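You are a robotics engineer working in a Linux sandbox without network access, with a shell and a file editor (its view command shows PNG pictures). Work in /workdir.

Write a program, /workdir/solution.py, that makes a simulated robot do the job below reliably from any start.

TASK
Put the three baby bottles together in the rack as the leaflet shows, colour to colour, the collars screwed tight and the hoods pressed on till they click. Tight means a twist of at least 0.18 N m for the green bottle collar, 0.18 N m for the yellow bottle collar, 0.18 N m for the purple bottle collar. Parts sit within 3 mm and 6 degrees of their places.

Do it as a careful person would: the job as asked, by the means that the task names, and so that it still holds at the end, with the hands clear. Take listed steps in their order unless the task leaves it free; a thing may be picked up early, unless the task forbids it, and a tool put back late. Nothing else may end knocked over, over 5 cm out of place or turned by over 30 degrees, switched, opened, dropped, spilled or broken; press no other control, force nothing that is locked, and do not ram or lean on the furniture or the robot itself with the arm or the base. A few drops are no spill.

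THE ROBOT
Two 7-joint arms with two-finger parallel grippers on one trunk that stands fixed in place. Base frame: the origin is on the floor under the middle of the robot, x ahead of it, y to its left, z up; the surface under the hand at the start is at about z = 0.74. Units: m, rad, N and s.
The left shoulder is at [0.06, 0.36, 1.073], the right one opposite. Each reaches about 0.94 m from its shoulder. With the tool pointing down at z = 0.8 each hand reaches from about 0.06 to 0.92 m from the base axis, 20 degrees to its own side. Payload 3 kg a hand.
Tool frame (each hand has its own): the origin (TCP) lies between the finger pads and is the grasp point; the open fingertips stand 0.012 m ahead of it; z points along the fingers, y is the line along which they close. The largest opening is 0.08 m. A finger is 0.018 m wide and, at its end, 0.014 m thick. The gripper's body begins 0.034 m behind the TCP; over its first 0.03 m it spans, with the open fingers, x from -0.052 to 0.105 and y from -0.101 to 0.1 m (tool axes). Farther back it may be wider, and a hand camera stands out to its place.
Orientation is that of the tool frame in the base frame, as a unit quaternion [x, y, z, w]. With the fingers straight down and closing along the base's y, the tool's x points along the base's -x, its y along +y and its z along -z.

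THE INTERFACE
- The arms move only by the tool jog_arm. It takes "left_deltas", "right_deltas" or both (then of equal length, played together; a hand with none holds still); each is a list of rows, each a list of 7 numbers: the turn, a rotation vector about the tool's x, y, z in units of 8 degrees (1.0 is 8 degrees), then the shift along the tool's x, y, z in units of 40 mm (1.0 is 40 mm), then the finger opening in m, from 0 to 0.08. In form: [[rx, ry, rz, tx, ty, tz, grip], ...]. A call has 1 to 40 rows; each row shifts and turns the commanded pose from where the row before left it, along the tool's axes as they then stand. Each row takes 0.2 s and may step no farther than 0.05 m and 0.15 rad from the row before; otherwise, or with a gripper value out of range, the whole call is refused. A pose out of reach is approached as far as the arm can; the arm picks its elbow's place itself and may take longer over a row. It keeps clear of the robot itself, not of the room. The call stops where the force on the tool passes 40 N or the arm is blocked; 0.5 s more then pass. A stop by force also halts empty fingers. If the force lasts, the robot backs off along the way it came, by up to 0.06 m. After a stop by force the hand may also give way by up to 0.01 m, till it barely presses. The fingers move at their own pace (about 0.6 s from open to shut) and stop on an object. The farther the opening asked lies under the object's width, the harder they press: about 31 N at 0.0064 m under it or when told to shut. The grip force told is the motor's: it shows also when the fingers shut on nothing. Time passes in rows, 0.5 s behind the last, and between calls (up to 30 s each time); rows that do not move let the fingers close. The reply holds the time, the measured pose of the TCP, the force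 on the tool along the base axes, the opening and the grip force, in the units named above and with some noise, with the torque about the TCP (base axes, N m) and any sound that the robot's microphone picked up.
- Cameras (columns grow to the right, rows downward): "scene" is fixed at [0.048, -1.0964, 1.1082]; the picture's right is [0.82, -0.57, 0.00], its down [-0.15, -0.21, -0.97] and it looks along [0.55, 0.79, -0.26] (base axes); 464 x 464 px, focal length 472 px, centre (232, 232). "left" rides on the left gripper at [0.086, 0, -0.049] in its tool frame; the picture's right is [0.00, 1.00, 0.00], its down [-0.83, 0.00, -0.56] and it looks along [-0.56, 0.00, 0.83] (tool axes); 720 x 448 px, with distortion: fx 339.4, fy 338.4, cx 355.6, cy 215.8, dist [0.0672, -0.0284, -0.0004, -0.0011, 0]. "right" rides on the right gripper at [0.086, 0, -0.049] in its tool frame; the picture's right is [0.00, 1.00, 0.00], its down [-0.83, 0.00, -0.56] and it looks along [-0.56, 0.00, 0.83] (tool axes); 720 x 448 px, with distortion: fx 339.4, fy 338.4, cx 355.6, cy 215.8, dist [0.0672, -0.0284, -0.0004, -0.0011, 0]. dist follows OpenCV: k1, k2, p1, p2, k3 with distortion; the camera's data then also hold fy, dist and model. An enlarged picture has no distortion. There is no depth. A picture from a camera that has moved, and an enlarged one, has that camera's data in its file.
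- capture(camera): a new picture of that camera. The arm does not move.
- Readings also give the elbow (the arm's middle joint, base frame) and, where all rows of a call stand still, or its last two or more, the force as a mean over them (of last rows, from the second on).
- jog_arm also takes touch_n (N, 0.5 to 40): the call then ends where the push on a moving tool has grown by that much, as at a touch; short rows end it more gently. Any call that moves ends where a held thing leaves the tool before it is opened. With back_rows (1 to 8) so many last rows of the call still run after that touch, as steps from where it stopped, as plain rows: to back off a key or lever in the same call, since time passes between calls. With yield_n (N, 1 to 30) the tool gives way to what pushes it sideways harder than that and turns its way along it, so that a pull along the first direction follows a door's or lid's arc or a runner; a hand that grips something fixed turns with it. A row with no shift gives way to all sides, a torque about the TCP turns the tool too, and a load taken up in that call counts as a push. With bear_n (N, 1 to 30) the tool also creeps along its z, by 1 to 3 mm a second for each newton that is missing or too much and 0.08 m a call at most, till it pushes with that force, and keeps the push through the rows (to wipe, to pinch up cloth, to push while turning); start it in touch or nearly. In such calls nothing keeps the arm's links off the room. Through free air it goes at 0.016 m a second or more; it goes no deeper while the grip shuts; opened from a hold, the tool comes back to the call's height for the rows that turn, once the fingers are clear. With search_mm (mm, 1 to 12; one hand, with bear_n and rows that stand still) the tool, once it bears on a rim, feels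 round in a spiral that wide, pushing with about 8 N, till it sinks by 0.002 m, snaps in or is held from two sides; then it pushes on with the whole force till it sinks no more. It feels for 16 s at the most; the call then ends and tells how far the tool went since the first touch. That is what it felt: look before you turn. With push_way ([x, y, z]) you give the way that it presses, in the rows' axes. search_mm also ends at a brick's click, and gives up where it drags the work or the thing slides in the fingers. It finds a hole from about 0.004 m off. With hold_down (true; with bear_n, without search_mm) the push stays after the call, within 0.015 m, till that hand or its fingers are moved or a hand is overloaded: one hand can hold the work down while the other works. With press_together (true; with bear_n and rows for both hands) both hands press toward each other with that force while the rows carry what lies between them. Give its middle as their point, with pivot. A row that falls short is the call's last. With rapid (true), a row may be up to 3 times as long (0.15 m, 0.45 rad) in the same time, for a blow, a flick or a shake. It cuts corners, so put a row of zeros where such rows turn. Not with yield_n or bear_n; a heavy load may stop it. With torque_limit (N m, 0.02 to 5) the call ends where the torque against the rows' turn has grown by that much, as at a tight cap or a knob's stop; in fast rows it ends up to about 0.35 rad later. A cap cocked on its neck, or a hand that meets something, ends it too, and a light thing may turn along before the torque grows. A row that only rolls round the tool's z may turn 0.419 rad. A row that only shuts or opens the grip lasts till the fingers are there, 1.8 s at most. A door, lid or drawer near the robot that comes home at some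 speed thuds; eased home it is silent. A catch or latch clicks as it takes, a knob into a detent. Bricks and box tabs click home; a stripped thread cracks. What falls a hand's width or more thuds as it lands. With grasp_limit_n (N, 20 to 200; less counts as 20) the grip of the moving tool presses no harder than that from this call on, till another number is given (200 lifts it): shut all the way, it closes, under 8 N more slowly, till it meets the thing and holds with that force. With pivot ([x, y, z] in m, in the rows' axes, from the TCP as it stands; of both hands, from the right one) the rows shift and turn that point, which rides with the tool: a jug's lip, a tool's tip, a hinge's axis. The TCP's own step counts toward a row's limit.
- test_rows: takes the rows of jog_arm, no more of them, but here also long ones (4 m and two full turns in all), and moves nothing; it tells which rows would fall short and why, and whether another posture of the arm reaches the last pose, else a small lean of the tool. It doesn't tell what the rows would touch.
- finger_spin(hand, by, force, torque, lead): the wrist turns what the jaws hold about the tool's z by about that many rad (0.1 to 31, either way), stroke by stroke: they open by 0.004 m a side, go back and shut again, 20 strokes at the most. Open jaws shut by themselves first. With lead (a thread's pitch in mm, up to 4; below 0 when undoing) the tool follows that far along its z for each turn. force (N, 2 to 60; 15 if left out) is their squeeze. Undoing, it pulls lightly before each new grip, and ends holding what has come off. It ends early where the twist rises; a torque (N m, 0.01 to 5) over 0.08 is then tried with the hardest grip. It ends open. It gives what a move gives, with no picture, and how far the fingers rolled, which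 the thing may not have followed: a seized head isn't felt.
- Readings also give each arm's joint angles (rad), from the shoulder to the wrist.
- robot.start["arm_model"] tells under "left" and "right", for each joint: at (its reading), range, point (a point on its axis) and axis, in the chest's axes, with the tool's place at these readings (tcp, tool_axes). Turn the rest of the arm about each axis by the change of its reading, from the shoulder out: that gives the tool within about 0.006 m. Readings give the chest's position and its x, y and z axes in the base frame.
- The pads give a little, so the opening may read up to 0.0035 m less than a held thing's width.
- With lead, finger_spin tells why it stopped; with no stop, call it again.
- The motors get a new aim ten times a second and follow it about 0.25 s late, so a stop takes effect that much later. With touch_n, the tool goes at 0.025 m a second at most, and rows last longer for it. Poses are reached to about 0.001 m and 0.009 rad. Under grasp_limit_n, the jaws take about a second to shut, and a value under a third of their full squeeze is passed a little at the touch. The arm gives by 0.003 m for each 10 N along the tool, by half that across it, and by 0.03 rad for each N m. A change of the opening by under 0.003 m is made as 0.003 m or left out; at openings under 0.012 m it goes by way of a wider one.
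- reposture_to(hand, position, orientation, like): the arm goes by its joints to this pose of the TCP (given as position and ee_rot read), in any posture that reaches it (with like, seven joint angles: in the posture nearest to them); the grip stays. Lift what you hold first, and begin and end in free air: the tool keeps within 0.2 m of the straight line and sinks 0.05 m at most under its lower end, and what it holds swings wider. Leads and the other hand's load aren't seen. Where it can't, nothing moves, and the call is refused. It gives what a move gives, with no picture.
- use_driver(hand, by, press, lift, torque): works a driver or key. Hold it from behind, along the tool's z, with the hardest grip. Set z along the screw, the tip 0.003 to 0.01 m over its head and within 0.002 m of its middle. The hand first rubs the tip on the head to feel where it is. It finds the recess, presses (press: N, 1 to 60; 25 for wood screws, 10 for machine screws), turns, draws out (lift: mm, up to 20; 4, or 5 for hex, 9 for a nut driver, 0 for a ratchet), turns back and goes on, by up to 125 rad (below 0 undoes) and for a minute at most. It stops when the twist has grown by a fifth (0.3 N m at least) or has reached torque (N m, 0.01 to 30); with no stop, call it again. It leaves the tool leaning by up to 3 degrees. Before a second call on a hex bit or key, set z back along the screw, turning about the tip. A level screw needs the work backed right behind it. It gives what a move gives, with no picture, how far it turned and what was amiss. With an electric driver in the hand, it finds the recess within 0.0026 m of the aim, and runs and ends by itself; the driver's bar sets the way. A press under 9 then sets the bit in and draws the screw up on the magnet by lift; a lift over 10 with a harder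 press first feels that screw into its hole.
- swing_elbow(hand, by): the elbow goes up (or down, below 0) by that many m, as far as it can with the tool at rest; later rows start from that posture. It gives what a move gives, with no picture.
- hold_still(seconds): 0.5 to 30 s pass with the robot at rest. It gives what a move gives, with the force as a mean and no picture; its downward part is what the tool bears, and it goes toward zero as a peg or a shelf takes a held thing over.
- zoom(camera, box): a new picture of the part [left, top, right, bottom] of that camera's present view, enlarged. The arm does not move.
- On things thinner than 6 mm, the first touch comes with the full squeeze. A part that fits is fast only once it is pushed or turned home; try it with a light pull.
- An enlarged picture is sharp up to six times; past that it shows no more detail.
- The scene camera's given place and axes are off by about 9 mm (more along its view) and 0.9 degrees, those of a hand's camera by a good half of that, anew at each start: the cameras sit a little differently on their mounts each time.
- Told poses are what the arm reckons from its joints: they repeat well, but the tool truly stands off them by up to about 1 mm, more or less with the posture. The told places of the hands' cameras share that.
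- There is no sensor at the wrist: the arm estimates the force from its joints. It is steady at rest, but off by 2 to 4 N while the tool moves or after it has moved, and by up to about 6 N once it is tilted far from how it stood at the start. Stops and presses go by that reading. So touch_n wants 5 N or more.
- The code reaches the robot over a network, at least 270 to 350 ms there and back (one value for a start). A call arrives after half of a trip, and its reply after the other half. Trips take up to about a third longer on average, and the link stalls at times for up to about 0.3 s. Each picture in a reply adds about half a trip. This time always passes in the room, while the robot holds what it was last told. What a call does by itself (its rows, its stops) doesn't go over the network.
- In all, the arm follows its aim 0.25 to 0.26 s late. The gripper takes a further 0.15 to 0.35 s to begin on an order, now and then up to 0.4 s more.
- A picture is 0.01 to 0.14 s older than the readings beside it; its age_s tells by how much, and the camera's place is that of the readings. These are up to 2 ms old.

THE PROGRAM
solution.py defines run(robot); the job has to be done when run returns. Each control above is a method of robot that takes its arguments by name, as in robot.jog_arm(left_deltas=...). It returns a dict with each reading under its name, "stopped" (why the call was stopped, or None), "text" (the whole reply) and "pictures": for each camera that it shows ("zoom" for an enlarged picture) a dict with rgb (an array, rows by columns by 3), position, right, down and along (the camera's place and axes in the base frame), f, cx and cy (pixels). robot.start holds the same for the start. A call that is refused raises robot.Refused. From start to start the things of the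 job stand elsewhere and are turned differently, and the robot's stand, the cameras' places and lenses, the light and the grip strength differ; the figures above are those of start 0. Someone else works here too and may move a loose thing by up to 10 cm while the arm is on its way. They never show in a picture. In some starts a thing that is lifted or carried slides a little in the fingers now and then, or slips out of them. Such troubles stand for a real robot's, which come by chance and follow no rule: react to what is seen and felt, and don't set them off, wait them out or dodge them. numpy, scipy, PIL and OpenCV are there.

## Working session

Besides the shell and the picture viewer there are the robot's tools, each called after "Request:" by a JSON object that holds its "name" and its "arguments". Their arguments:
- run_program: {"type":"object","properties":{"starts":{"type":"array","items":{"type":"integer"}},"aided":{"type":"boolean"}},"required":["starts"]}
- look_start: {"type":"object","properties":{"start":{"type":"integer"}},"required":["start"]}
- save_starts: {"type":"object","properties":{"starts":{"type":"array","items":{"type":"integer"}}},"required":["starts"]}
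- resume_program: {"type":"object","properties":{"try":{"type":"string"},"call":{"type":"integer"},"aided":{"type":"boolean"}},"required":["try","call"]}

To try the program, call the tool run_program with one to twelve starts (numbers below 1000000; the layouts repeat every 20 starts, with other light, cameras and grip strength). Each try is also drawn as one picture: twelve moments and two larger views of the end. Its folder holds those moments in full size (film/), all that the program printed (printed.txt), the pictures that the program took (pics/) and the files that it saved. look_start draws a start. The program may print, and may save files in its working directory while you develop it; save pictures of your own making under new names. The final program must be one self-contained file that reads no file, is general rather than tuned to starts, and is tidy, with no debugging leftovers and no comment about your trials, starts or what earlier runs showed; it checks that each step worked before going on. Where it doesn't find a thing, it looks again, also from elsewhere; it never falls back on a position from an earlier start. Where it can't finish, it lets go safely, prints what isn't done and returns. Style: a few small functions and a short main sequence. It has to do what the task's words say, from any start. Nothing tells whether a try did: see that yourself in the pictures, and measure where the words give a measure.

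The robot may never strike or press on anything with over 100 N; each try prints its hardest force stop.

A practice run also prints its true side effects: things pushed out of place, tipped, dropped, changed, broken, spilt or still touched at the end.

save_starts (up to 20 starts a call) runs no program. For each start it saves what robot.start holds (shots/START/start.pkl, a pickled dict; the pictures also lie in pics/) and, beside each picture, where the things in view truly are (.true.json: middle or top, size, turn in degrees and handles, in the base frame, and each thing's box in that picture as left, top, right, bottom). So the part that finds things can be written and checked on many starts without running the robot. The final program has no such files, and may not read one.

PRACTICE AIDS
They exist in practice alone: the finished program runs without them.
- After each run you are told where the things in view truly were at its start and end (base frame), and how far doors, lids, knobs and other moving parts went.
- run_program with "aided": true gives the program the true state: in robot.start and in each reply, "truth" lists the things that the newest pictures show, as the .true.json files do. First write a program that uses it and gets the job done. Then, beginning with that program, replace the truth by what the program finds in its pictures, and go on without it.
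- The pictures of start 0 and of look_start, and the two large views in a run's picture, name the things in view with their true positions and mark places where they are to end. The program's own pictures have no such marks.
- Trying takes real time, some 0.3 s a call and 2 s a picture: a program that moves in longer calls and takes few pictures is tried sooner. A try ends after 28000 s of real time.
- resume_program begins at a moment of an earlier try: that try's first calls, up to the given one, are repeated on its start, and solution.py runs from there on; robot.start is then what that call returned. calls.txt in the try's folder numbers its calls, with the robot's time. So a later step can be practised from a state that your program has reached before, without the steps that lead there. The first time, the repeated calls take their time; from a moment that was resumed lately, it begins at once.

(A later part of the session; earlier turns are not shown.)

View /tmp/v.png

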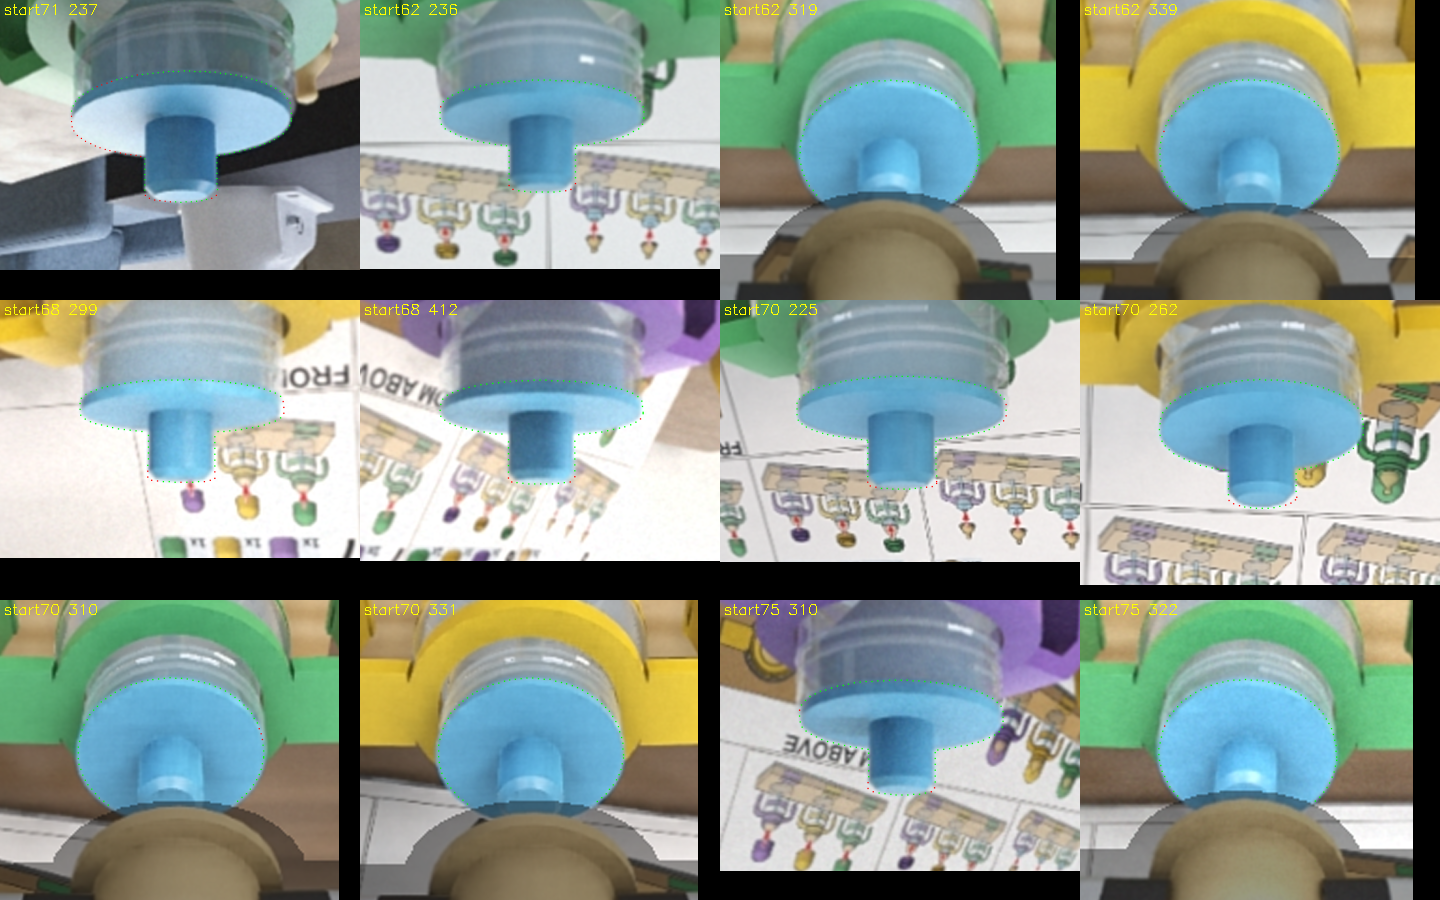

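```bash
cd /workdir && wc -l src/*.py && cat src/10_head.py src/20_shapes.py src/30_views.py
```

```text
   52 src/10_head.py
   82 src/20_shapes.py
  168 src/30_views.py
  173 src/40_find.py
  169 src/50_arm.py
  218 src/60_plan.py
  192 src/70_job.py
  402 src/80_steps.py
   88 src/90_main.py
 1544 total
"""Assemble three baby bottles in their rack, in the order of the leaflet.

The hand cameras find every part by its colour and outline. The hand nearer to
the rack does all the fitting; the other one passes over what is out of its reach.
Lengths are in m and angles in rad, except in the drawings, which are in mm.
"""
import heapq
from collections import Counter
from contextlib import suppress
from dataclasses import dataclass, field, replace
from functools import cache
from itertools import permutations, product

import cv2
import numpy as np
from scipy.ndimage import gaussian_filter1d, maximum_filter1d
from scipy.spatial.transform import Rotation

MM, DEG = 0.001, np.pi / 180
TABLE = 0.74
COLOURS = ("green", "yellow", "purple")


# ---------------------------------------------------------------- geometry

def shift(x=0.0, y=0.0, z=0.0):
    pose = np.eye(4)
    pose[:3, 3] = x, y, z
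    return pose


def turn(x=0.0, y=0.0, z=0.0):
    pose = np.eye(4)
    pose[:3, :3] = Rotation.from_rotvec([x, y, z]).as_matrix()
    return pose


def moved(pose, points):
    return np.asarray(points) @ pose[:3, :3].T + pose[:3, 3]


def heading(vector):
    return np.arctan2(vector[1], vector[0])


def wrapped(angle, period=2 * np.pi):
    return (angle + period / 2) % period - period / 2


def ramp(value, zero, one):
    return np.clip((value - zero) / (one - zero), 0, 1)


# ---------------------------------------------------------------- drawings (mm)
# A shape is a list of (paint, convex pieces); paint None is the thing's own colour.
# A piece of four corners is a patch, seen only from the side where they run anticlockwise.

def round_piece(*circles, sides=32, y=0.0):
    """Convex body of revolution through (radius, height) circles."""
    angles = np.linspace(0, 2 * np.pi, sides, endpoint=False)
    return np.array([[r * np.cos(a), y + r * np.sin(a), z] for r, z in circles for a in angles]) * MM


def box(xs, ys, zs):
    return np.array(list(product(xs, ys, zs))) * MM


def sectors(corners, count):
    """Pieces that sweep the (radius, height) corners once round the axis."""
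    step = 2 * np.pi / count
    return [np.array([[r * np.cos(a), r * np.sin(a), z]
                      for a, order in ((k * step, -1), (k * step + step, 1)) for r, z in corners[::order]]) * MM
            for k in range(count)]


def handle_ring():
    legs = [[(25, 44), (25, 49.5), (37.7, 44), (40.2, 49.5)], [(37.7, 44), (40.2, 49.5), (44.5, 39), (50.5, 41)],
            [(44.5, 41), (50.5, 41), (46.3, 24.5), (52.3, 24.5)], [(46.3, 24.5), (52.3, 24.5), (44, 0), (50, 0)]]
    return sectors([(19, 44), (26, 44), (26, 50), (19, 50)], 24) + [
        np.array([[side * x, y, z] for x, z in leg for y in (-10, 10)]) * MM for leg in legs for side in (-1, 1)]


HOLES = (-125, 0, 125)
SHAPES = {
    "bottle": [(None, sectors([(28.1, 66.2), (28.1, 82)], 32)),
               ("clear", [round_piece((25, 0), (28, 3), (28, 86), (22, 98)), round_piece((18, 98), (18, 118))])],
    "ring": [(None, handle_ring())],
    "straw": [(None, [round_piece((3.5, 0), (3.5, 60)), round_piece((3.5, 59.5), (15.2, 73.5), (15.2, 85.5)),
                      round_piece((18.3, 85.5), (18.3, 87.5)), round_piece((6, 87.5), (6, 99))])],
    "teat": [(None, [round_piece((18.3, 0), (18.3, 2)), round_piece((14.4, 2), (14.4, 12), (5.6, 23)),
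                     round_piece((5, 23), (6, 33), (4.5, 36.5), (1, 38))])],
    "collar": [(None, [round_piece((24, 0), (24, 12)), round_piece((21.5, 12), (21.5, 19), (20.5, 20))])],
    "hood": [(None, [round_piece((23.7, 0), (22.9, 35.3), (11.9, 48))])],
    "rack": [("wood", [box((-53.5, 42.5), (-180, 180), (0, 30))]),
             ("hole", [round_piece((28.8, 30), y=y) for y in HOLES])],
    "stand": [("white", [box((-28, 28), (-80, 80), (0, 40))])],
    "leaflet": [("print", [np.vstack([box((x, x + 3), (-210, 210), (x * 1.73,)) for x in (foot, foot + 15)])
                           for foot in range(0, 150, 15)])],
}
SHAPES["capped teat"] = [(None, [round_piece((14.4, 4), (14.4, 12), (5.6, 23)), SHAPES["teat"][0][1][2]])]
MIDDLE = {"bottle": 59, "ring": 25, "straw": 49.5, "teat": 19, "collar": 10, "hood": 24}
# Ways to rest on the table, as turns about the part's x and y in degrees.
RESTS = {"bottle": [(0, 0), (0, 90)], "ring": [(0, 0), (0, 180), (70, 0)], "straw": [(0, 80)],
         "teat": [(0, 0), (0, 112)], "collar": [(0, 0), (0, 180), (0, 90)], "hood": [(0, 0), (0, 92)]}


def finger_pieces(opening):
    """The two fingers in the tool frame."""
    section = [(0, 12), (0, -6), (14, 12), (27, -21), (27, -34), (11, -34)]
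    return [np.array([[x, side * (opening / 2 / MM + y), z] for y, z in section for x in (-10, 10)]) * MM
            for side in (-1, 1)]


@dataclass(eq=False)
class Thing:
    kind: str
    colour: str = None
    pose: np.ndarray = field(default_factory=shift)
    askew: bool = False  # it leans or lies on something other than the table

    def __str__(self):
        return f"{self.colour} {self.kind}"

    def corners(self):
        return moved(self.pose, np.vstack([piece for _, pieces in SHAPES[self.kind] for piece in pieces]))

    def middle(self):
        return moved(self.pose, [0, 0, MIDDLE.get(self.kind, 0) * MM])

    def top(self):
        return self.corners()[:, 2].max()

    def lean(self):
        return np.arccos(np.clip(self.pose[2, 2], -1, 1))

# ---------------------------------------------------------------- pictures

def paint_maps(rgb):
    """For each paint, how surely each pixel shows it (0 to 1)."""
    level = np.log(rgb + 8)
    red, blue = level[..., 0] - level[..., 1], level[..., 2] - level[..., 1]
    brown = (red > 0.08) & (red < 0.4) & (blue > -0.3) & (blue < -0.08)
    table = np.median(rgb[brown] if brown.mean() > 0.01 else rgb.reshape(-1, 3), axis=0) + 1
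    warmth = (rgb[..., 1] - rgb[..., 2] - table[1] + table[2]) / table[1]
    maps = {"green": ramp(red, -0.03, -0.3) * ramp(blue, 0.05, -0.08),
            "yellow": ramp(blue, -0.45, -0.7) * ramp(red, -0.2, -0.05),
            "purple": ramp(blue, 0.1, 0.3) * ramp(red, -0.08, 0.04),
            "blue": ramp(red, -0.05, -0.3) * ramp(blue, -0.06, 0.04),
            "wood": ramp(warmth, 0.02, 0.22),
            "clear": ramp(blue - red - np.log((table[2] + 8) / (table[0] + 8)), 0.04, 0.26)}
    maps["beige"] = maps["wood"] * (1 - maps["yellow"]) * ramp(red, -0.05, 0.03)
    maps["white"] = ramp(blue - red, -0.25, -0.1) * ramp(rgb[..., 2] / table[2], 1.1, 1.6)
    maps["print"] = np.maximum.reduce([maps[name] for name in ("white", "wood", "green", "purple")])
    maps["hole"] = 1 - maps["wood"]
    return {name: image.astype(np.float32) for name, image in maps.items()}


class View:
    """One undistorted picture of a hand camera. `eye.pose` is how that camera sits on its mount."""

    def __init__(self, picture, eye, tool, opening):
        self.eye, self.f, self.centre = eye, picture["f"], np.array([picture["cx"], picture["cy"]]) - 0.5
        lens = np.array([[self.f, 0, self.centre[0]], [0, self.f, self.centre[1]], [0, 0, 1]])
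        real = lens.copy()
        real[1, 1] = picture.get("fy", self.f)
        rgb = cv2.GaussianBlur(np.asarray(picture["rgb"], np.float32), (0, 0), 0.7)
        self.shape = rgb.shape[:2]
        grid = cv2.initUndistortRectifyMap(real, np.array(picture.get("dist", np.zeros(5)), float), None, lens,
                                           self.shape[::-1], cv2.CV_32FC1)
        rgb = cv2.remap(rgb, *grid, cv2.INTER_LINEAR, borderMode=cv2.BORDER_REPLICATE)
        self.paint, self.tones = paint_maps(rgb), rgb @ np.float32([[1, 0, 0.05], [-1, -1, 0.05], [0, 1, 0.05]])
        self.told = shift(*picture["position"])
        axes = np.column_stack([picture[name] for name in ("right", "down", "along")])
        self.told[:3, :3] = Rotation.from_matrix(axes).as_matrix()
        inside = cv2.remap(np.ones(self.shape, np.float32), *grid, cv2.INTER_LINEAR) > 0.99
        fingers = self.silhouette(finger_pieces(opening), tool)[0]
        self.open = (inside & (cv2.dilate(fingers, np.ones((eye.blur, eye.blur))) == 0)).astype(np.float32)

    def camera(self):
        return self.told @ self.eye.pose

    def project(self, points):
        """Pixels and depths of points of the base frame."""
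        camera = self.camera()
        local = (points - camera[:3, 3]) @ camera[:3, :3]
        depth = local[..., 2]
        return self.centre + self.f * local[..., :2] / np.maximum(depth, 0.02)[..., None], depth

    def point_at(self, pixel, height):
        """Where the ray through a pixel comes down to a height."""
        camera = self.camera()
        ray = camera[:3, :3] @ [*((pixel - self.centre) / self.f), 1]
        return camera[:3, 3] + ray * (height - camera[2, 3]) / min(ray[2], -0.05)

    @staticmethod
    def sample(image, pixels):
        pixels = pixels.astype(np.float32)
        return cv2.remap(image, pixels[..., 0], pixels[..., 1], cv2.INTER_LINEAR)

    def silhouette(self, pieces, pose):
        """Mask of some pieces, and the corners (base frame) round the outline of each."""
        points = moved(pose, np.vstack(pieces))
        pixels, depth = self.project(points)
        mask, loops, end = np.zeros(self.shape, np.uint8), [], 0
        for piece in pieces:
            start, end = end, end + len(piece)
            flat = pixels[start:end].astype(np.float32)
            if depth[start:end].min() < 0.02 or (len(piece) == 4 and cv2.contourArea(flat, oriented=True) > 0):
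                continue
            hull = cv2.convexHull(flat, returnPoints=False)[:, 0]
            cv2.fillConvexPoly(mask, np.round(flat[hull] * 16).astype(np.int32), 1, shift=4)
            loops.append(points[start + hull])
        return mask, loops

    def cover(self, thing, groups=slice(None)):
        return self.silhouette([p for _, pieces in SHAPES[thing.kind][groups] for p in pieces], thing.pose)[0]

    def hide(self, thing):
        self.open[cv2.dilate(self.cover(thing), np.ones((9, 9))) > 0] = 0

    def outline(self, pieces, pose):
        """Points about 3 pixels apart along the outline, with their pixels and outward normals."""
        mask, loops = self.silhouette(pieces, pose)
        if not mask.any():
            return np.zeros((0, 3)), np.zeros((0, 2)), np.zeros((0, 2))
        first, second = np.vstack(loops), np.vstack([np.roll(loop, -1, axis=0) for loop in loops])
        along = self.project(second)[0] - self.project(first)[0]
        length = np.linalg.norm(along, axis=1) + 1e-6
        ends = np.cumsum(length)
        marks = np.arange(1e-3, ends[-1], 3.0)
        edge = np.searchsorted(ends, marks)
        points = second[edge] + (first - second)[edge] * ((ends[edge] - marks) / length[edge])[:, None]
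        pixels, normals = self.project(points)[0], along[edge, ::-1] * [1, -1] / length[edge, None]
        outer = self.sample(mask.astype(np.float32), (pixels + 2 * normals)[None])[0] < 0.4
        return points[outer], pixels[outer], normals[outer]

    def edges(self, thing, reach, faint=True):
        """For the outline points in sight: point, normal, pixels out to the nearest edge and its strength.

        Also the share of the outline that is in sight. `faint` takes in the outline of clear plastic."""
        steps, found, total = np.arange(-reach - 3, reach + 3.01, 0.25), [np.zeros((0, 7))], 1
        for paint, pieces in (group for group in SHAPES[thing.kind] if faint or group[0] != "clear"):
            points, pixels, normals = self.outline(pieces, thing.pose)
            total += len(points)
            if len(points):
                lines = pixels[:, None] + steps[:, None] * normals[:, None]
                profile = self.sample(self.paint[paint or thing.colour], lines)
                drop = -gaussian_filter1d(profile, 4, order=1, mode="nearest")[:, 12:-12] * 11
                best = np.argmax(drop * (1 - 0.3 * (steps[12:-12] / reach) ** 2), axis=1)
                strength = ramp(drop[np.arange(len(best)), best], 0.08, 0.45)
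                contrast = np.linalg.norm(gaussian_filter1d(self.sample(self.tones, lines), 3, 1, 1), axis=2)[:, 12:-12]
                best = np.argmax(contrast * (abs(np.arange(drop.shape[1]) - best[:, None]) <= 7), axis=1)
                clear = self.sample(self.open, lines[:, 8:-8:4]).min(axis=1) > 0.99
                found.append(np.column_stack([points, normals, steps[12 + best], strength])[clear])
        found = np.vstack(found)
        return found[:, :3], found[:, 3:5], found[:, 5], found[:, 6], len(found) / total

    def support(self, thing):
        """Share of the outline in sight that lies on an edge, and the share that is in sight."""
        _, _, offset, strength, seen = self.edges(thing, 3)
        return (np.mean(strength * ramp(abs(offset), 2.5, 1.25)) if seen else 0.0), seen


@dataclass(eq=False)
class Eye:
    pose: np.ndarray = field(default_factory=shift)
    blur: int = 41  # pixels by which the fingers may show off their drawing


def fit(views, unknowns, reaches=(8, 5, 3, 2)):
    """Move things and camera mounts until the outlines lie on the edges of the pictures.

    unknowns maps each to (frame, spread): it may shift along and turn about the axes
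    of that frame by about the six spreads. The frame of a mount is the camera's own."""
    slot = {item: slice(6 * k, 6 * k + 6) for k, item in enumerate(unknowns)}
    spread = np.concatenate([spread for _, spread in unknowns.values()])
    begin, change = {item: item.pose for item in unknowns}, np.zeros(len(spread))

    def leverage(frame, points, pull):
        return np.hstack([pull @ frame[:3, :3], np.cross(points - frame[:3, 3], pull) @ frame[:3, :3]])

    for reach in np.repeat(reaches, 2):
        normal, right = np.eye(len(spread)), -change.copy()
        for view, thing in product(views, [item for item in unknowns if isinstance(item, Thing)]):
            points, normals, offset, strength, seen = view.edges(thing, reach, faint=False)
            camera, (pixels, depth) = view.camera(), view.project(points)
            slope = np.column_stack([normals * view.f, -np.sum(normals * (pixels - view.centre), axis=1)])
            pull = slope / depth[:, None] @ camera[:3, :3].T
            rows = np.zeros((len(points), len(spread)))
            rows[:, slot[thing]] = leverage(unknowns[thing][0], points, pull)
            if view.eye in slot:
                rows[:, slot[view.eye]] = -leverage(camera, points, pull)
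            rows *= spread
            weighted = rows.T * (0.25 * ramp(seen, 0.15, 0.3) * strength / (1 + (2 * offset / reach) ** 2))
            normal += weighted @ rows
            right += weighted @ offset
        change += np.linalg.solve(normal, right)
        for item, (frame, _) in unknowns.items():
            step = (change * spread)[slot[item]]
            step = shift(*step[:3]) @ turn(*step[3:])
            item.pose = begin[item] @ step if frame is None else frame @ step @ np.linalg.inv(frame) @ begin[item]
```

```bash
cd /workdir && cat src/40_find.py src/50_arm.py
```

```text
# ---------------------------------------------------------------- finding things

MOUNT_SPREAD = np.array([5 * MM, 5 * MM, 8 * MM] + [0.6 * DEG] * 3)
WORK_AREA = (0.2, -0.95), (1.05, 0.95)
# The plan by which each fixture is found: its height, front, back (None if hidden) and half length in mm.
FIXTURES = {"rack": (30, -53.5, 42.5, 180), "leaflet": (0, 0, None, 210), "stand": (40, -28, 28, 80)}
PARTS = [(kind, colour) for kind in ("bottle", "ring", "collar", "hood") for colour in COLOURS]
PARTS += [("straw", "blue"), ("teat", "beige")] * 3


def freedom(thing, doubt=0.01):
    """How a resting thing may be off its supposed pose, for fit()."""
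    frame = shift(*thing.middle()) @ turn(z=heading(thing.pose[:3, 2]))
    if thing.askew:
        return frame, np.array([doubt / 3] * 3 + [6 * DEG] * 3)
    lying = abs(thing.pose[2, 2]) < 0.9
    rocks, spins = lying and thing.kind in ("straw", "ring", "teat"), lying or thing.kind in ("ring", *FIXTURES)
    return frame, np.array([doubt, doubt, rocks * MM, 0, rocks * 2 * DEG, spins * 20 * DEG])


def find_fixture(kind, views, known):
    """Match a fixture to the plan that the pictures give at its height. All stand near the first one."""
    height, front, back, half = FIXTURES[kind]
    cell = 4
    xs, ys = (np.arange(low, high + 0.1, cell * MM) for low, high in zip(*WORK_AREA))
    grid = np.stack(np.meshgrid(xs, ys, TABLE + height * MM, indexing="ij"), axis=-1)[:, :, 0]
    count, total = np.zeros((2, *grid.shape[:2]), np.float32)
    for view in views:
        pixels, sight = view.project(grid)[0], view.open.copy()
        for thing in known:
            sight[view.cover(thing) > 0] = 0
        count += view.sample(sight, pixels)
        total += view.sample(sight * view.paint[SHAPES[kind][0][0]], pixels)
    near = np.linalg.norm(grid - known[0].middle(), axis=-1) < 0.5 if known else 1
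    plan, matches, (x, y) = total / (count + 0.3), [], np.mgrid[-65:66, -65:66] * cell
    for yaw in np.arange(-90, 90, 3) * DEG:
        across, along = x * np.cos(yaw) + y * np.sin(yaw), y * np.cos(yaw) - x * np.sin(yaw)
        beyond = np.maximum.reduce([front - across, across - (back or np.inf), abs(along) - half])
        band = (abs(beyond) < 25) & (across < (back or 25) + 25)
        inner, outer = band & (beyond < 0), band & (beyond > 0)
        match = near * cv2.filter2D(plan, -1, inner / inner.sum() - outer / outer.sum())
        best = np.unravel_index(match.argmax(), match.shape)
        matches.append((match[best], *grid[best][:2], yaw))
    score, x, y, yaw = max(matches)
    thing = Thing(kind, None, shift(x, y, TABLE) @ turn(z=yaw))
    fit(views, {thing: freedom(thing)}, (12, 8, 5))
    return thing, score


def either_way(rack):
    """The two poses of the rack that have the same outline."""
    return rack.pose, rack.pose @ shift(-11 * MM) @ turn(z=np.pi)


def blobs(view, paint, known):
    """Masks of the patches of one paint that no known thing accounts for. `known` may grow meanwhile."""
    mask = cv2.morphologyEx((view.paint[paint] * view.open > 0.5).astype(np.uint8), cv2.MORPH_OPEN, np.ones((3, 3)))
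    tried = np.zeros_like(mask)
    while True:
        free = mask & ~tried
        for thing in known:
            if thing.colour == paint or paint == "beige" or thing.kind == "leaflet":
                free &= ~cv2.dilate(view.cover(thing), np.ones((7, 7)))
        count, labels, stats, centres = cv2.connectedComponentsWithStats(free)
        for k in np.argsort(-stats[1:, cv2.CC_STAT_AREA]) + 1:
            place = view.point_at(centres[k], TABLE + 0.02)
            area = stats[k, cv2.CC_STAT_AREA] * (view.project(place)[1] / view.f / MM) ** 2
            if 250 < area < 9000 and np.all(place[:2] > WORK_AREA[0]) and np.all(place[:2] < WORK_AREA[1]):
                blob, before = (labels == k).astype(np.uint8), len(known)
                yield blob
                if len(known) > before:
                    break
                tried |= blob
        else:
            return


def centroid(mask):
    moments = cv2.moments(mask, True)
    return np.array([moments["m10"], moments["m01"]]) / max(moments["m00"], 1)


def guess(kind, colour, rest, view, blob):
    """The part in one way of resting, placed and turned to cover a blob best; and how well it does."""
    thing = Thing(kind, colour, turn(rest[0] * DEG, rest[1] * DEG))
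    thing.pose = shift(*-thing.middle()[:2], TABLE - thing.corners()[:, 2].min()) @ thing.pose
    resting, aim, height, trials = thing.pose, centroid(blob), thing.middle()[2], []
    symmetric = rest in ((0, 0), (0, 180))
    place, sight = view.point_at(aim, height), view.open.astype(np.uint8)
    for yaw in np.arange(0, 180 if symmetric else 360, 15) * DEG if kind == "ring" or not symmetric else (0, 0):
        for again in (True, False):
            thing.pose = shift(*place[:2]) @ turn(z=yaw) @ resting
            mask = view.cover(thing, slice(1)) & sight
            if again and mask.any():
                place = place + view.point_at(aim, height) - view.point_at(centroid(mask), height)
        trials.append((cv2.countNonZero(mask & blob) / cv2.countNonZero(mask | blob), thing.pose))
    overlap, thing.pose = max(trials, key=lambda trial: trial[0])
    return thing, overlap


def tumbled(kind, colour, view, blob, views, count=1200):
    """Poses at any angle and height in which a part fills a blob and lies within its colour in all pictures."""
    random, pieces = np.random.default_rng(0), SHAPES[kind][0][1]
    marks = np.array([random.dirichlet(np.full(len(piece), 1 / len(piece))) @ piece for piece in (pieces * 48)[:48]])
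    centre, marks = marks.mean(axis=0), marks - marks.mean(axis=0)
    rim = random.choice(np.argwhere(blob > cv2.erode(blob, None))[:, ::-1], 30)
    turns = Rotation.random(count, random)
    places = np.array([view.point_at(pixel, TABLE + random.uniform(0, 0.14)) for pixel in random.choice(rim, count)])
    places -= turns.apply(random.choice(marks, count))
    gaps = [cv2.distanceTransform(np.uint8(seen.paint[colour] * seen.open < 0.4), cv2.DIST_L2, 3) for seen in views]
    for noise in np.geomspace(1, 0.1, 12):
        turns = Rotation.from_rotvec(random.normal(0, noise * 20 * DEG, (count, 3))) * turns
        places = places + random.normal(0, noise * 6 * MM, (count, 3))
        points = places[:, None] + marks @ turns.as_matrix().transpose(0, 2, 1)
        within = np.mean([seen.sample(np.exp(-gap / (12 * noise)), seen.project(points)[0]) * (points[..., 2] > TABLE)
                          for seen, gap in zip(views, gaps)], axis=(0, 2))
        pixels = view.project(points)[0] @ [1, 1j]
        filled = np.mean(ramp(abs(pixels[:, :, None] - rim @ [1, 1j]).min(axis=1), 25, 5), axis=1)
        best = np.argsort(-within * filled)[:count // 10].repeat(10)
        turns, places = turns[best], places[best]
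    for k, flip in product((0, count // 4), (0, np.pi)):
        yield shift(*places[k]) @ turn(*turns[k].as_rotvec()) @ turn(y=flip) @ shift(*-centre)


def agreement(thing, views):
    """How well the best three pictures bear out a thing's outline."""
    best = sorted((pair for pair in (view.support(thing) for view in views) if pair[1] > 0.4), key=np.prod)[-3:]
    return sum(map(np.prod, best)) / max(0.7, sum(seen for _, seen in best))


def absent(thing, views):
    """Whether the pictures show the place of a thing without its colour."""
    shares = []
    for view in views:
        mask = view.cover(thing, slice(1)) * view.open
        if mask.sum() > 60:
            shares.append(np.sum(mask * view.paint[thing.colour]) / mask.sum())
    return bool(shares) and max(shares) < 0.25


def identify(kinds, colour, blob, view, views, any_way):
    """The part that explains a blob best, and its agreement with the pictures."""
    def rated(thing):
        fit([view], {thing: freedom(thing)}, (6, 3))
        fit(views, {thing: freedom(thing)}, (5, 2))
        score, filled = agreement(thing, views), np.mean(cv2.dilate(view.cover(thing), None)[blob > 0])
        return score + filled - 0.1 * thing.askew, score, thing

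    guesses = [guess(kind, colour, rest, view, blob) for kind in kinds for rest in RESTS[kind][:None if any_way else 1]]
    found = [(0.0, 0.0, None)] + [rated(thing) for thing, overlap in guesses if overlap > 0.35]
    if any_way and max(rating[0] for rating in found) < 1.8:
        found += [rated(Thing(kind, colour, pose, askew=True))
                  for kind in kinds for pose in tumbled(kind, colour, view, blob, views)]
    if DEBUG and len(found)>1: print(colour, view.point_at(centroid(blob), TABLE+.02).round(3), [(t.kind, 'A'*t.askew, int(t.lean()/DEG), float(round(r, 2)), float(round(s, 2))) for r, s, t in sorted(found[1:], key=lambda p:-p[0])[:4]])
    return max(found, key=lambda rating: rating[0])[1:]


def find_parts(wanted, views, known, sure, any_way):
    """Look for the wanted (kind, colour) parts among what the known things don't account for."""
    wanted, things = list(wanted), list(known)
    for view, colour in product(views, sorted({colour for _, colour in wanted})):
        for blob in blobs(view, colour, things):
            if all(paint != colour for _, paint in wanted):
                break
            kinds = sorted({kind for kind, paint in (wanted if any_way else PARTS) if paint == colour})
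            score, thing = identify(kinds, colour, blob, view, views, any_way)
            if score > sure and (thing.kind, colour) in wanted and all(
                    np.linalg.norm(thing.middle() - other.middle()) > 0.008 for other in things):
                things.append(thing)
                wanted.remove((thing.kind, colour))
    return things[len(known):]
DEBUG=0


# ---------------------------------------------------------------- the arms
# A stance is (x, y, z, yaw, tilt, bank) of the tool. With the angles at 0 the fingers point down and the
# camera is on the robot's side. Tilt swings the fingers away from the camera; bank lifts one of them.

UP = np.array([0, 0, 1.0, 0, 0, 0])
HIGH = TABLE + 0.38  # above everything on the table
WIDE_OPEN = 0.08


class Trouble(Exception):
    """A step didn't work as it should."""


class Dropped(Trouble):
    """A held part left the fingers."""


class FellShort(Trouble):
    """An arm didn't get all the way."""


def stance_at(place, yaw, tilt=0.0):
    return np.array([*place, yaw, tilt, 0])


def tool_pose(stance):
    pose = shift(*stance[:3])
    pose[:3, :3] = Rotation.from_euler("ZXY", [stance[3], stance[5], np.pi - stance[4]]).as_matrix()
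    return pose


def stance_of(tool, near_yaw=0.0):
    yaw = near_yaw + wrapped(heading(tool[:3, 1]) - np.pi / 2 - near_yaw)
    return np.array([*tool[:3, 3], yaw, np.arctan2(-tool[2, 0], -tool[2, 2]), np.arcsin(tool[2, 1])])


class Arm:
    def __init__(self, robot, name):
        self.robot, self.name, self.side = robot, name, 1 if name == "left" else -1
        model = robot.start["arm_model"][name]
        self.shoulder, self.roll_range = np.add(robot.start["chest position"], model["point"][0]), model["range"][6]
        self.home = stance_at((0.36, self.side * 0.58, HIGH), 0)
        self.reply, self.opening, self.eye = robot.start, WIDE_OPEN, Eye()
        self.hold, self.clicked = None, False

    def read(self, what):
        return np.array(self.reply[f"{self.name}_{what}"])

    def grips(self):
        return self.read("gripper_width") > 0.003 and self.read("gripper_force") > 1.5

    def tool(self):
        return shift(*self.read("position")) @ turn(*Rotation.from_quat(self.read("ee_rot")).as_rotvec())

    def stance(self):
        tool = self.tool()
        return stance_of(tool, heading(tool[:3, 3] - self.shoulder) + self.side * self.read("joint angles")[6])

    def yaw_range(self, position):
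        """Between which yaws the wrist can roll with the tool at a position."""
        rolls = np.sort(self.side * np.array(self.roll_range)) + [0.2, -0.2]
        return heading(position[:3] - self.shoulder) + rolls

    def strain(self, stance):
        """How awkward a stance is by the arm's stretch and sweep and the wrist's roll and bend; infinite out of reach."""
        tool = tool_pose(stance)
        flange = moved(tool, [0, 0, -0.207]) - self.shoulder
        across = flange - flange @ tool[:3, 2] * tool[:3, 2]
        wrist = flange - 0.088 * across / np.linalg.norm(across)
        span, bearing = np.linalg.norm(wrist), heading(flange)
        low, high = self.yaw_range(flange + self.shoulder)
        if not (0.2 < span < 0.715 and low < stance[3] < high):
            return np.inf
        forearm = np.arccos((span ** 2 + 0.0476) / (0.786 * span)) - np.arcsin(wrist[2] / span) + 12 * DEG
        bend = np.arctan2(-tool[2, 2], tool[:2, 2] @ [np.cos(bearing), np.sin(bearing)]) - forearm
        return (30 * max(0, span - 0.69, 0.225 - span) + 2 * max(0, -self.side * bearing - 0.7)
                + 0.15 * abs(stance[3] - bearing) + 8 * max(0, -18 * DEG - bend))

    def rows(self, stances, step, spin):
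        tool, last, rows = self.tool(), self.stance(), []
        for goal in stances:
            change = goal - last
            count = int(np.ceil(max(np.linalg.norm(change[:3]) / step, np.linalg.norm(change[3:]) / spin, 1)))
            for share in np.arange(1, count + 1) / count:
                after = tool_pose(last + share * change)
                row = np.linalg.inv(tool) @ after
                rows.append([*Rotation.from_matrix(row[:3, :3]).as_rotvec() / (8 * DEG), *row[:3, 3] / 0.04])
                tool = after
            last = goal
        return rows

    def deltas(self, rows):
        return {f"{self.name}_deltas": [[*map(float, row), float(self.opening)] for row in rows]}

    def reaches(self, *stances):
        return "fall short" not in self.robot.test_rows(**self.deltas(self.rows(stances, 0.2, 0.6)))["text"]

    def jog(self, rows, **options):
        """Play rows; tells whether they ran to their end."""
        for first in range(0, len(rows), 40):
            self.reply = self.robot.jog_arm(**self.deltas(rows[first:first + 40]), **options)
            self.clicked |= "snap" in self.reply["text"]
            if self.hold:
                self.hold.part.pose = self.tool() @ self.hold.grip
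                if not self.grips():
                    raise Dropped(f"the {self.hold.part} left the fingers")
            if self.reply["stopped"]:
                return False
        return True

    def move(self, *stances):
        """Go through stances in free air."""
        for _ in range(3):
            if not self.jog(self.rows(stances, 0.048, 0.125)):
                raise Trouble(f"the {self.name} arm was stopped: {self.reply['stopped']}")
            error = self.stance() - stances[-1]
            if np.linalg.norm(error[:3]) < 3 * MM and np.linalg.norm(error[3:]) < DEG:
                return
            stances = stances[-1:]
        raise FellShort(f"the {self.name} arm fell short")

    def slide(self, steps, **options):
        """Shift the tool by some short vectors of the base frame, one to a row."""
        return self.jog([[0, 0, 0, *step / 0.04] for step in steps @ self.tool()[:3, :3]], **options)

    def nudge(self, vector, step=0.02, **options):
        count = int(np.ceil(max(np.linalg.norm(vector) / step, 1)))
        return self.slide(np.tile(vector, (count, 1)) / count, **options)

    def roll(self, angle, step=0.4, **options):
        """Turn the tool about its own axis, clockwise as seen from above."""
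        count = int(np.ceil(max(abs(angle) / step, 1)))
        return self.jog([[0, 0, angle / count / (8 * DEG), 0, 0, 0]] * count, **options)

    def wait(self, rows=1, **options):
        return self.jog([[0] * 6] * rows, **options)

    def ease_off(self):
        """Rise until the tool no longer pushes down."""
        for _ in range(5):
            push = self.read("ft_force")[2]
            if push > 4:
                self.nudge([0, 0, push / 2800])

    def shut(self, opening=0.0, squeeze=200):
        """Close the jaws; tells how wide they stay on something, in mm."""
        if opening:
            self.open(opening + 7 * MM)
        self.opening = opening
        if not self.wait(grasp_limit_n=squeeze):
            self.wait()
        return self.grips() * float(self.read("gripper_width")) / MM

    def open(self, opening):
        self.hold, self.opening = None, opening
        self.wait()

    def let_go(self, opening):
        """Open the jaws and draw them away, first along the fingers."""
        with suppress(Dropped):
            self.ease_off()
        self.open(opening)
        self.slide(np.array([-0.014 * self.tool()[:3, 2]] * 2 + [[0, 0, 0.014]] * 2))

    def look(self):
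        picture = self.robot.capture(camera=self.name)["pictures"][self.name]
        return View(picture, self.eye, self.tool(), float(self.read("gripper_width")))
```

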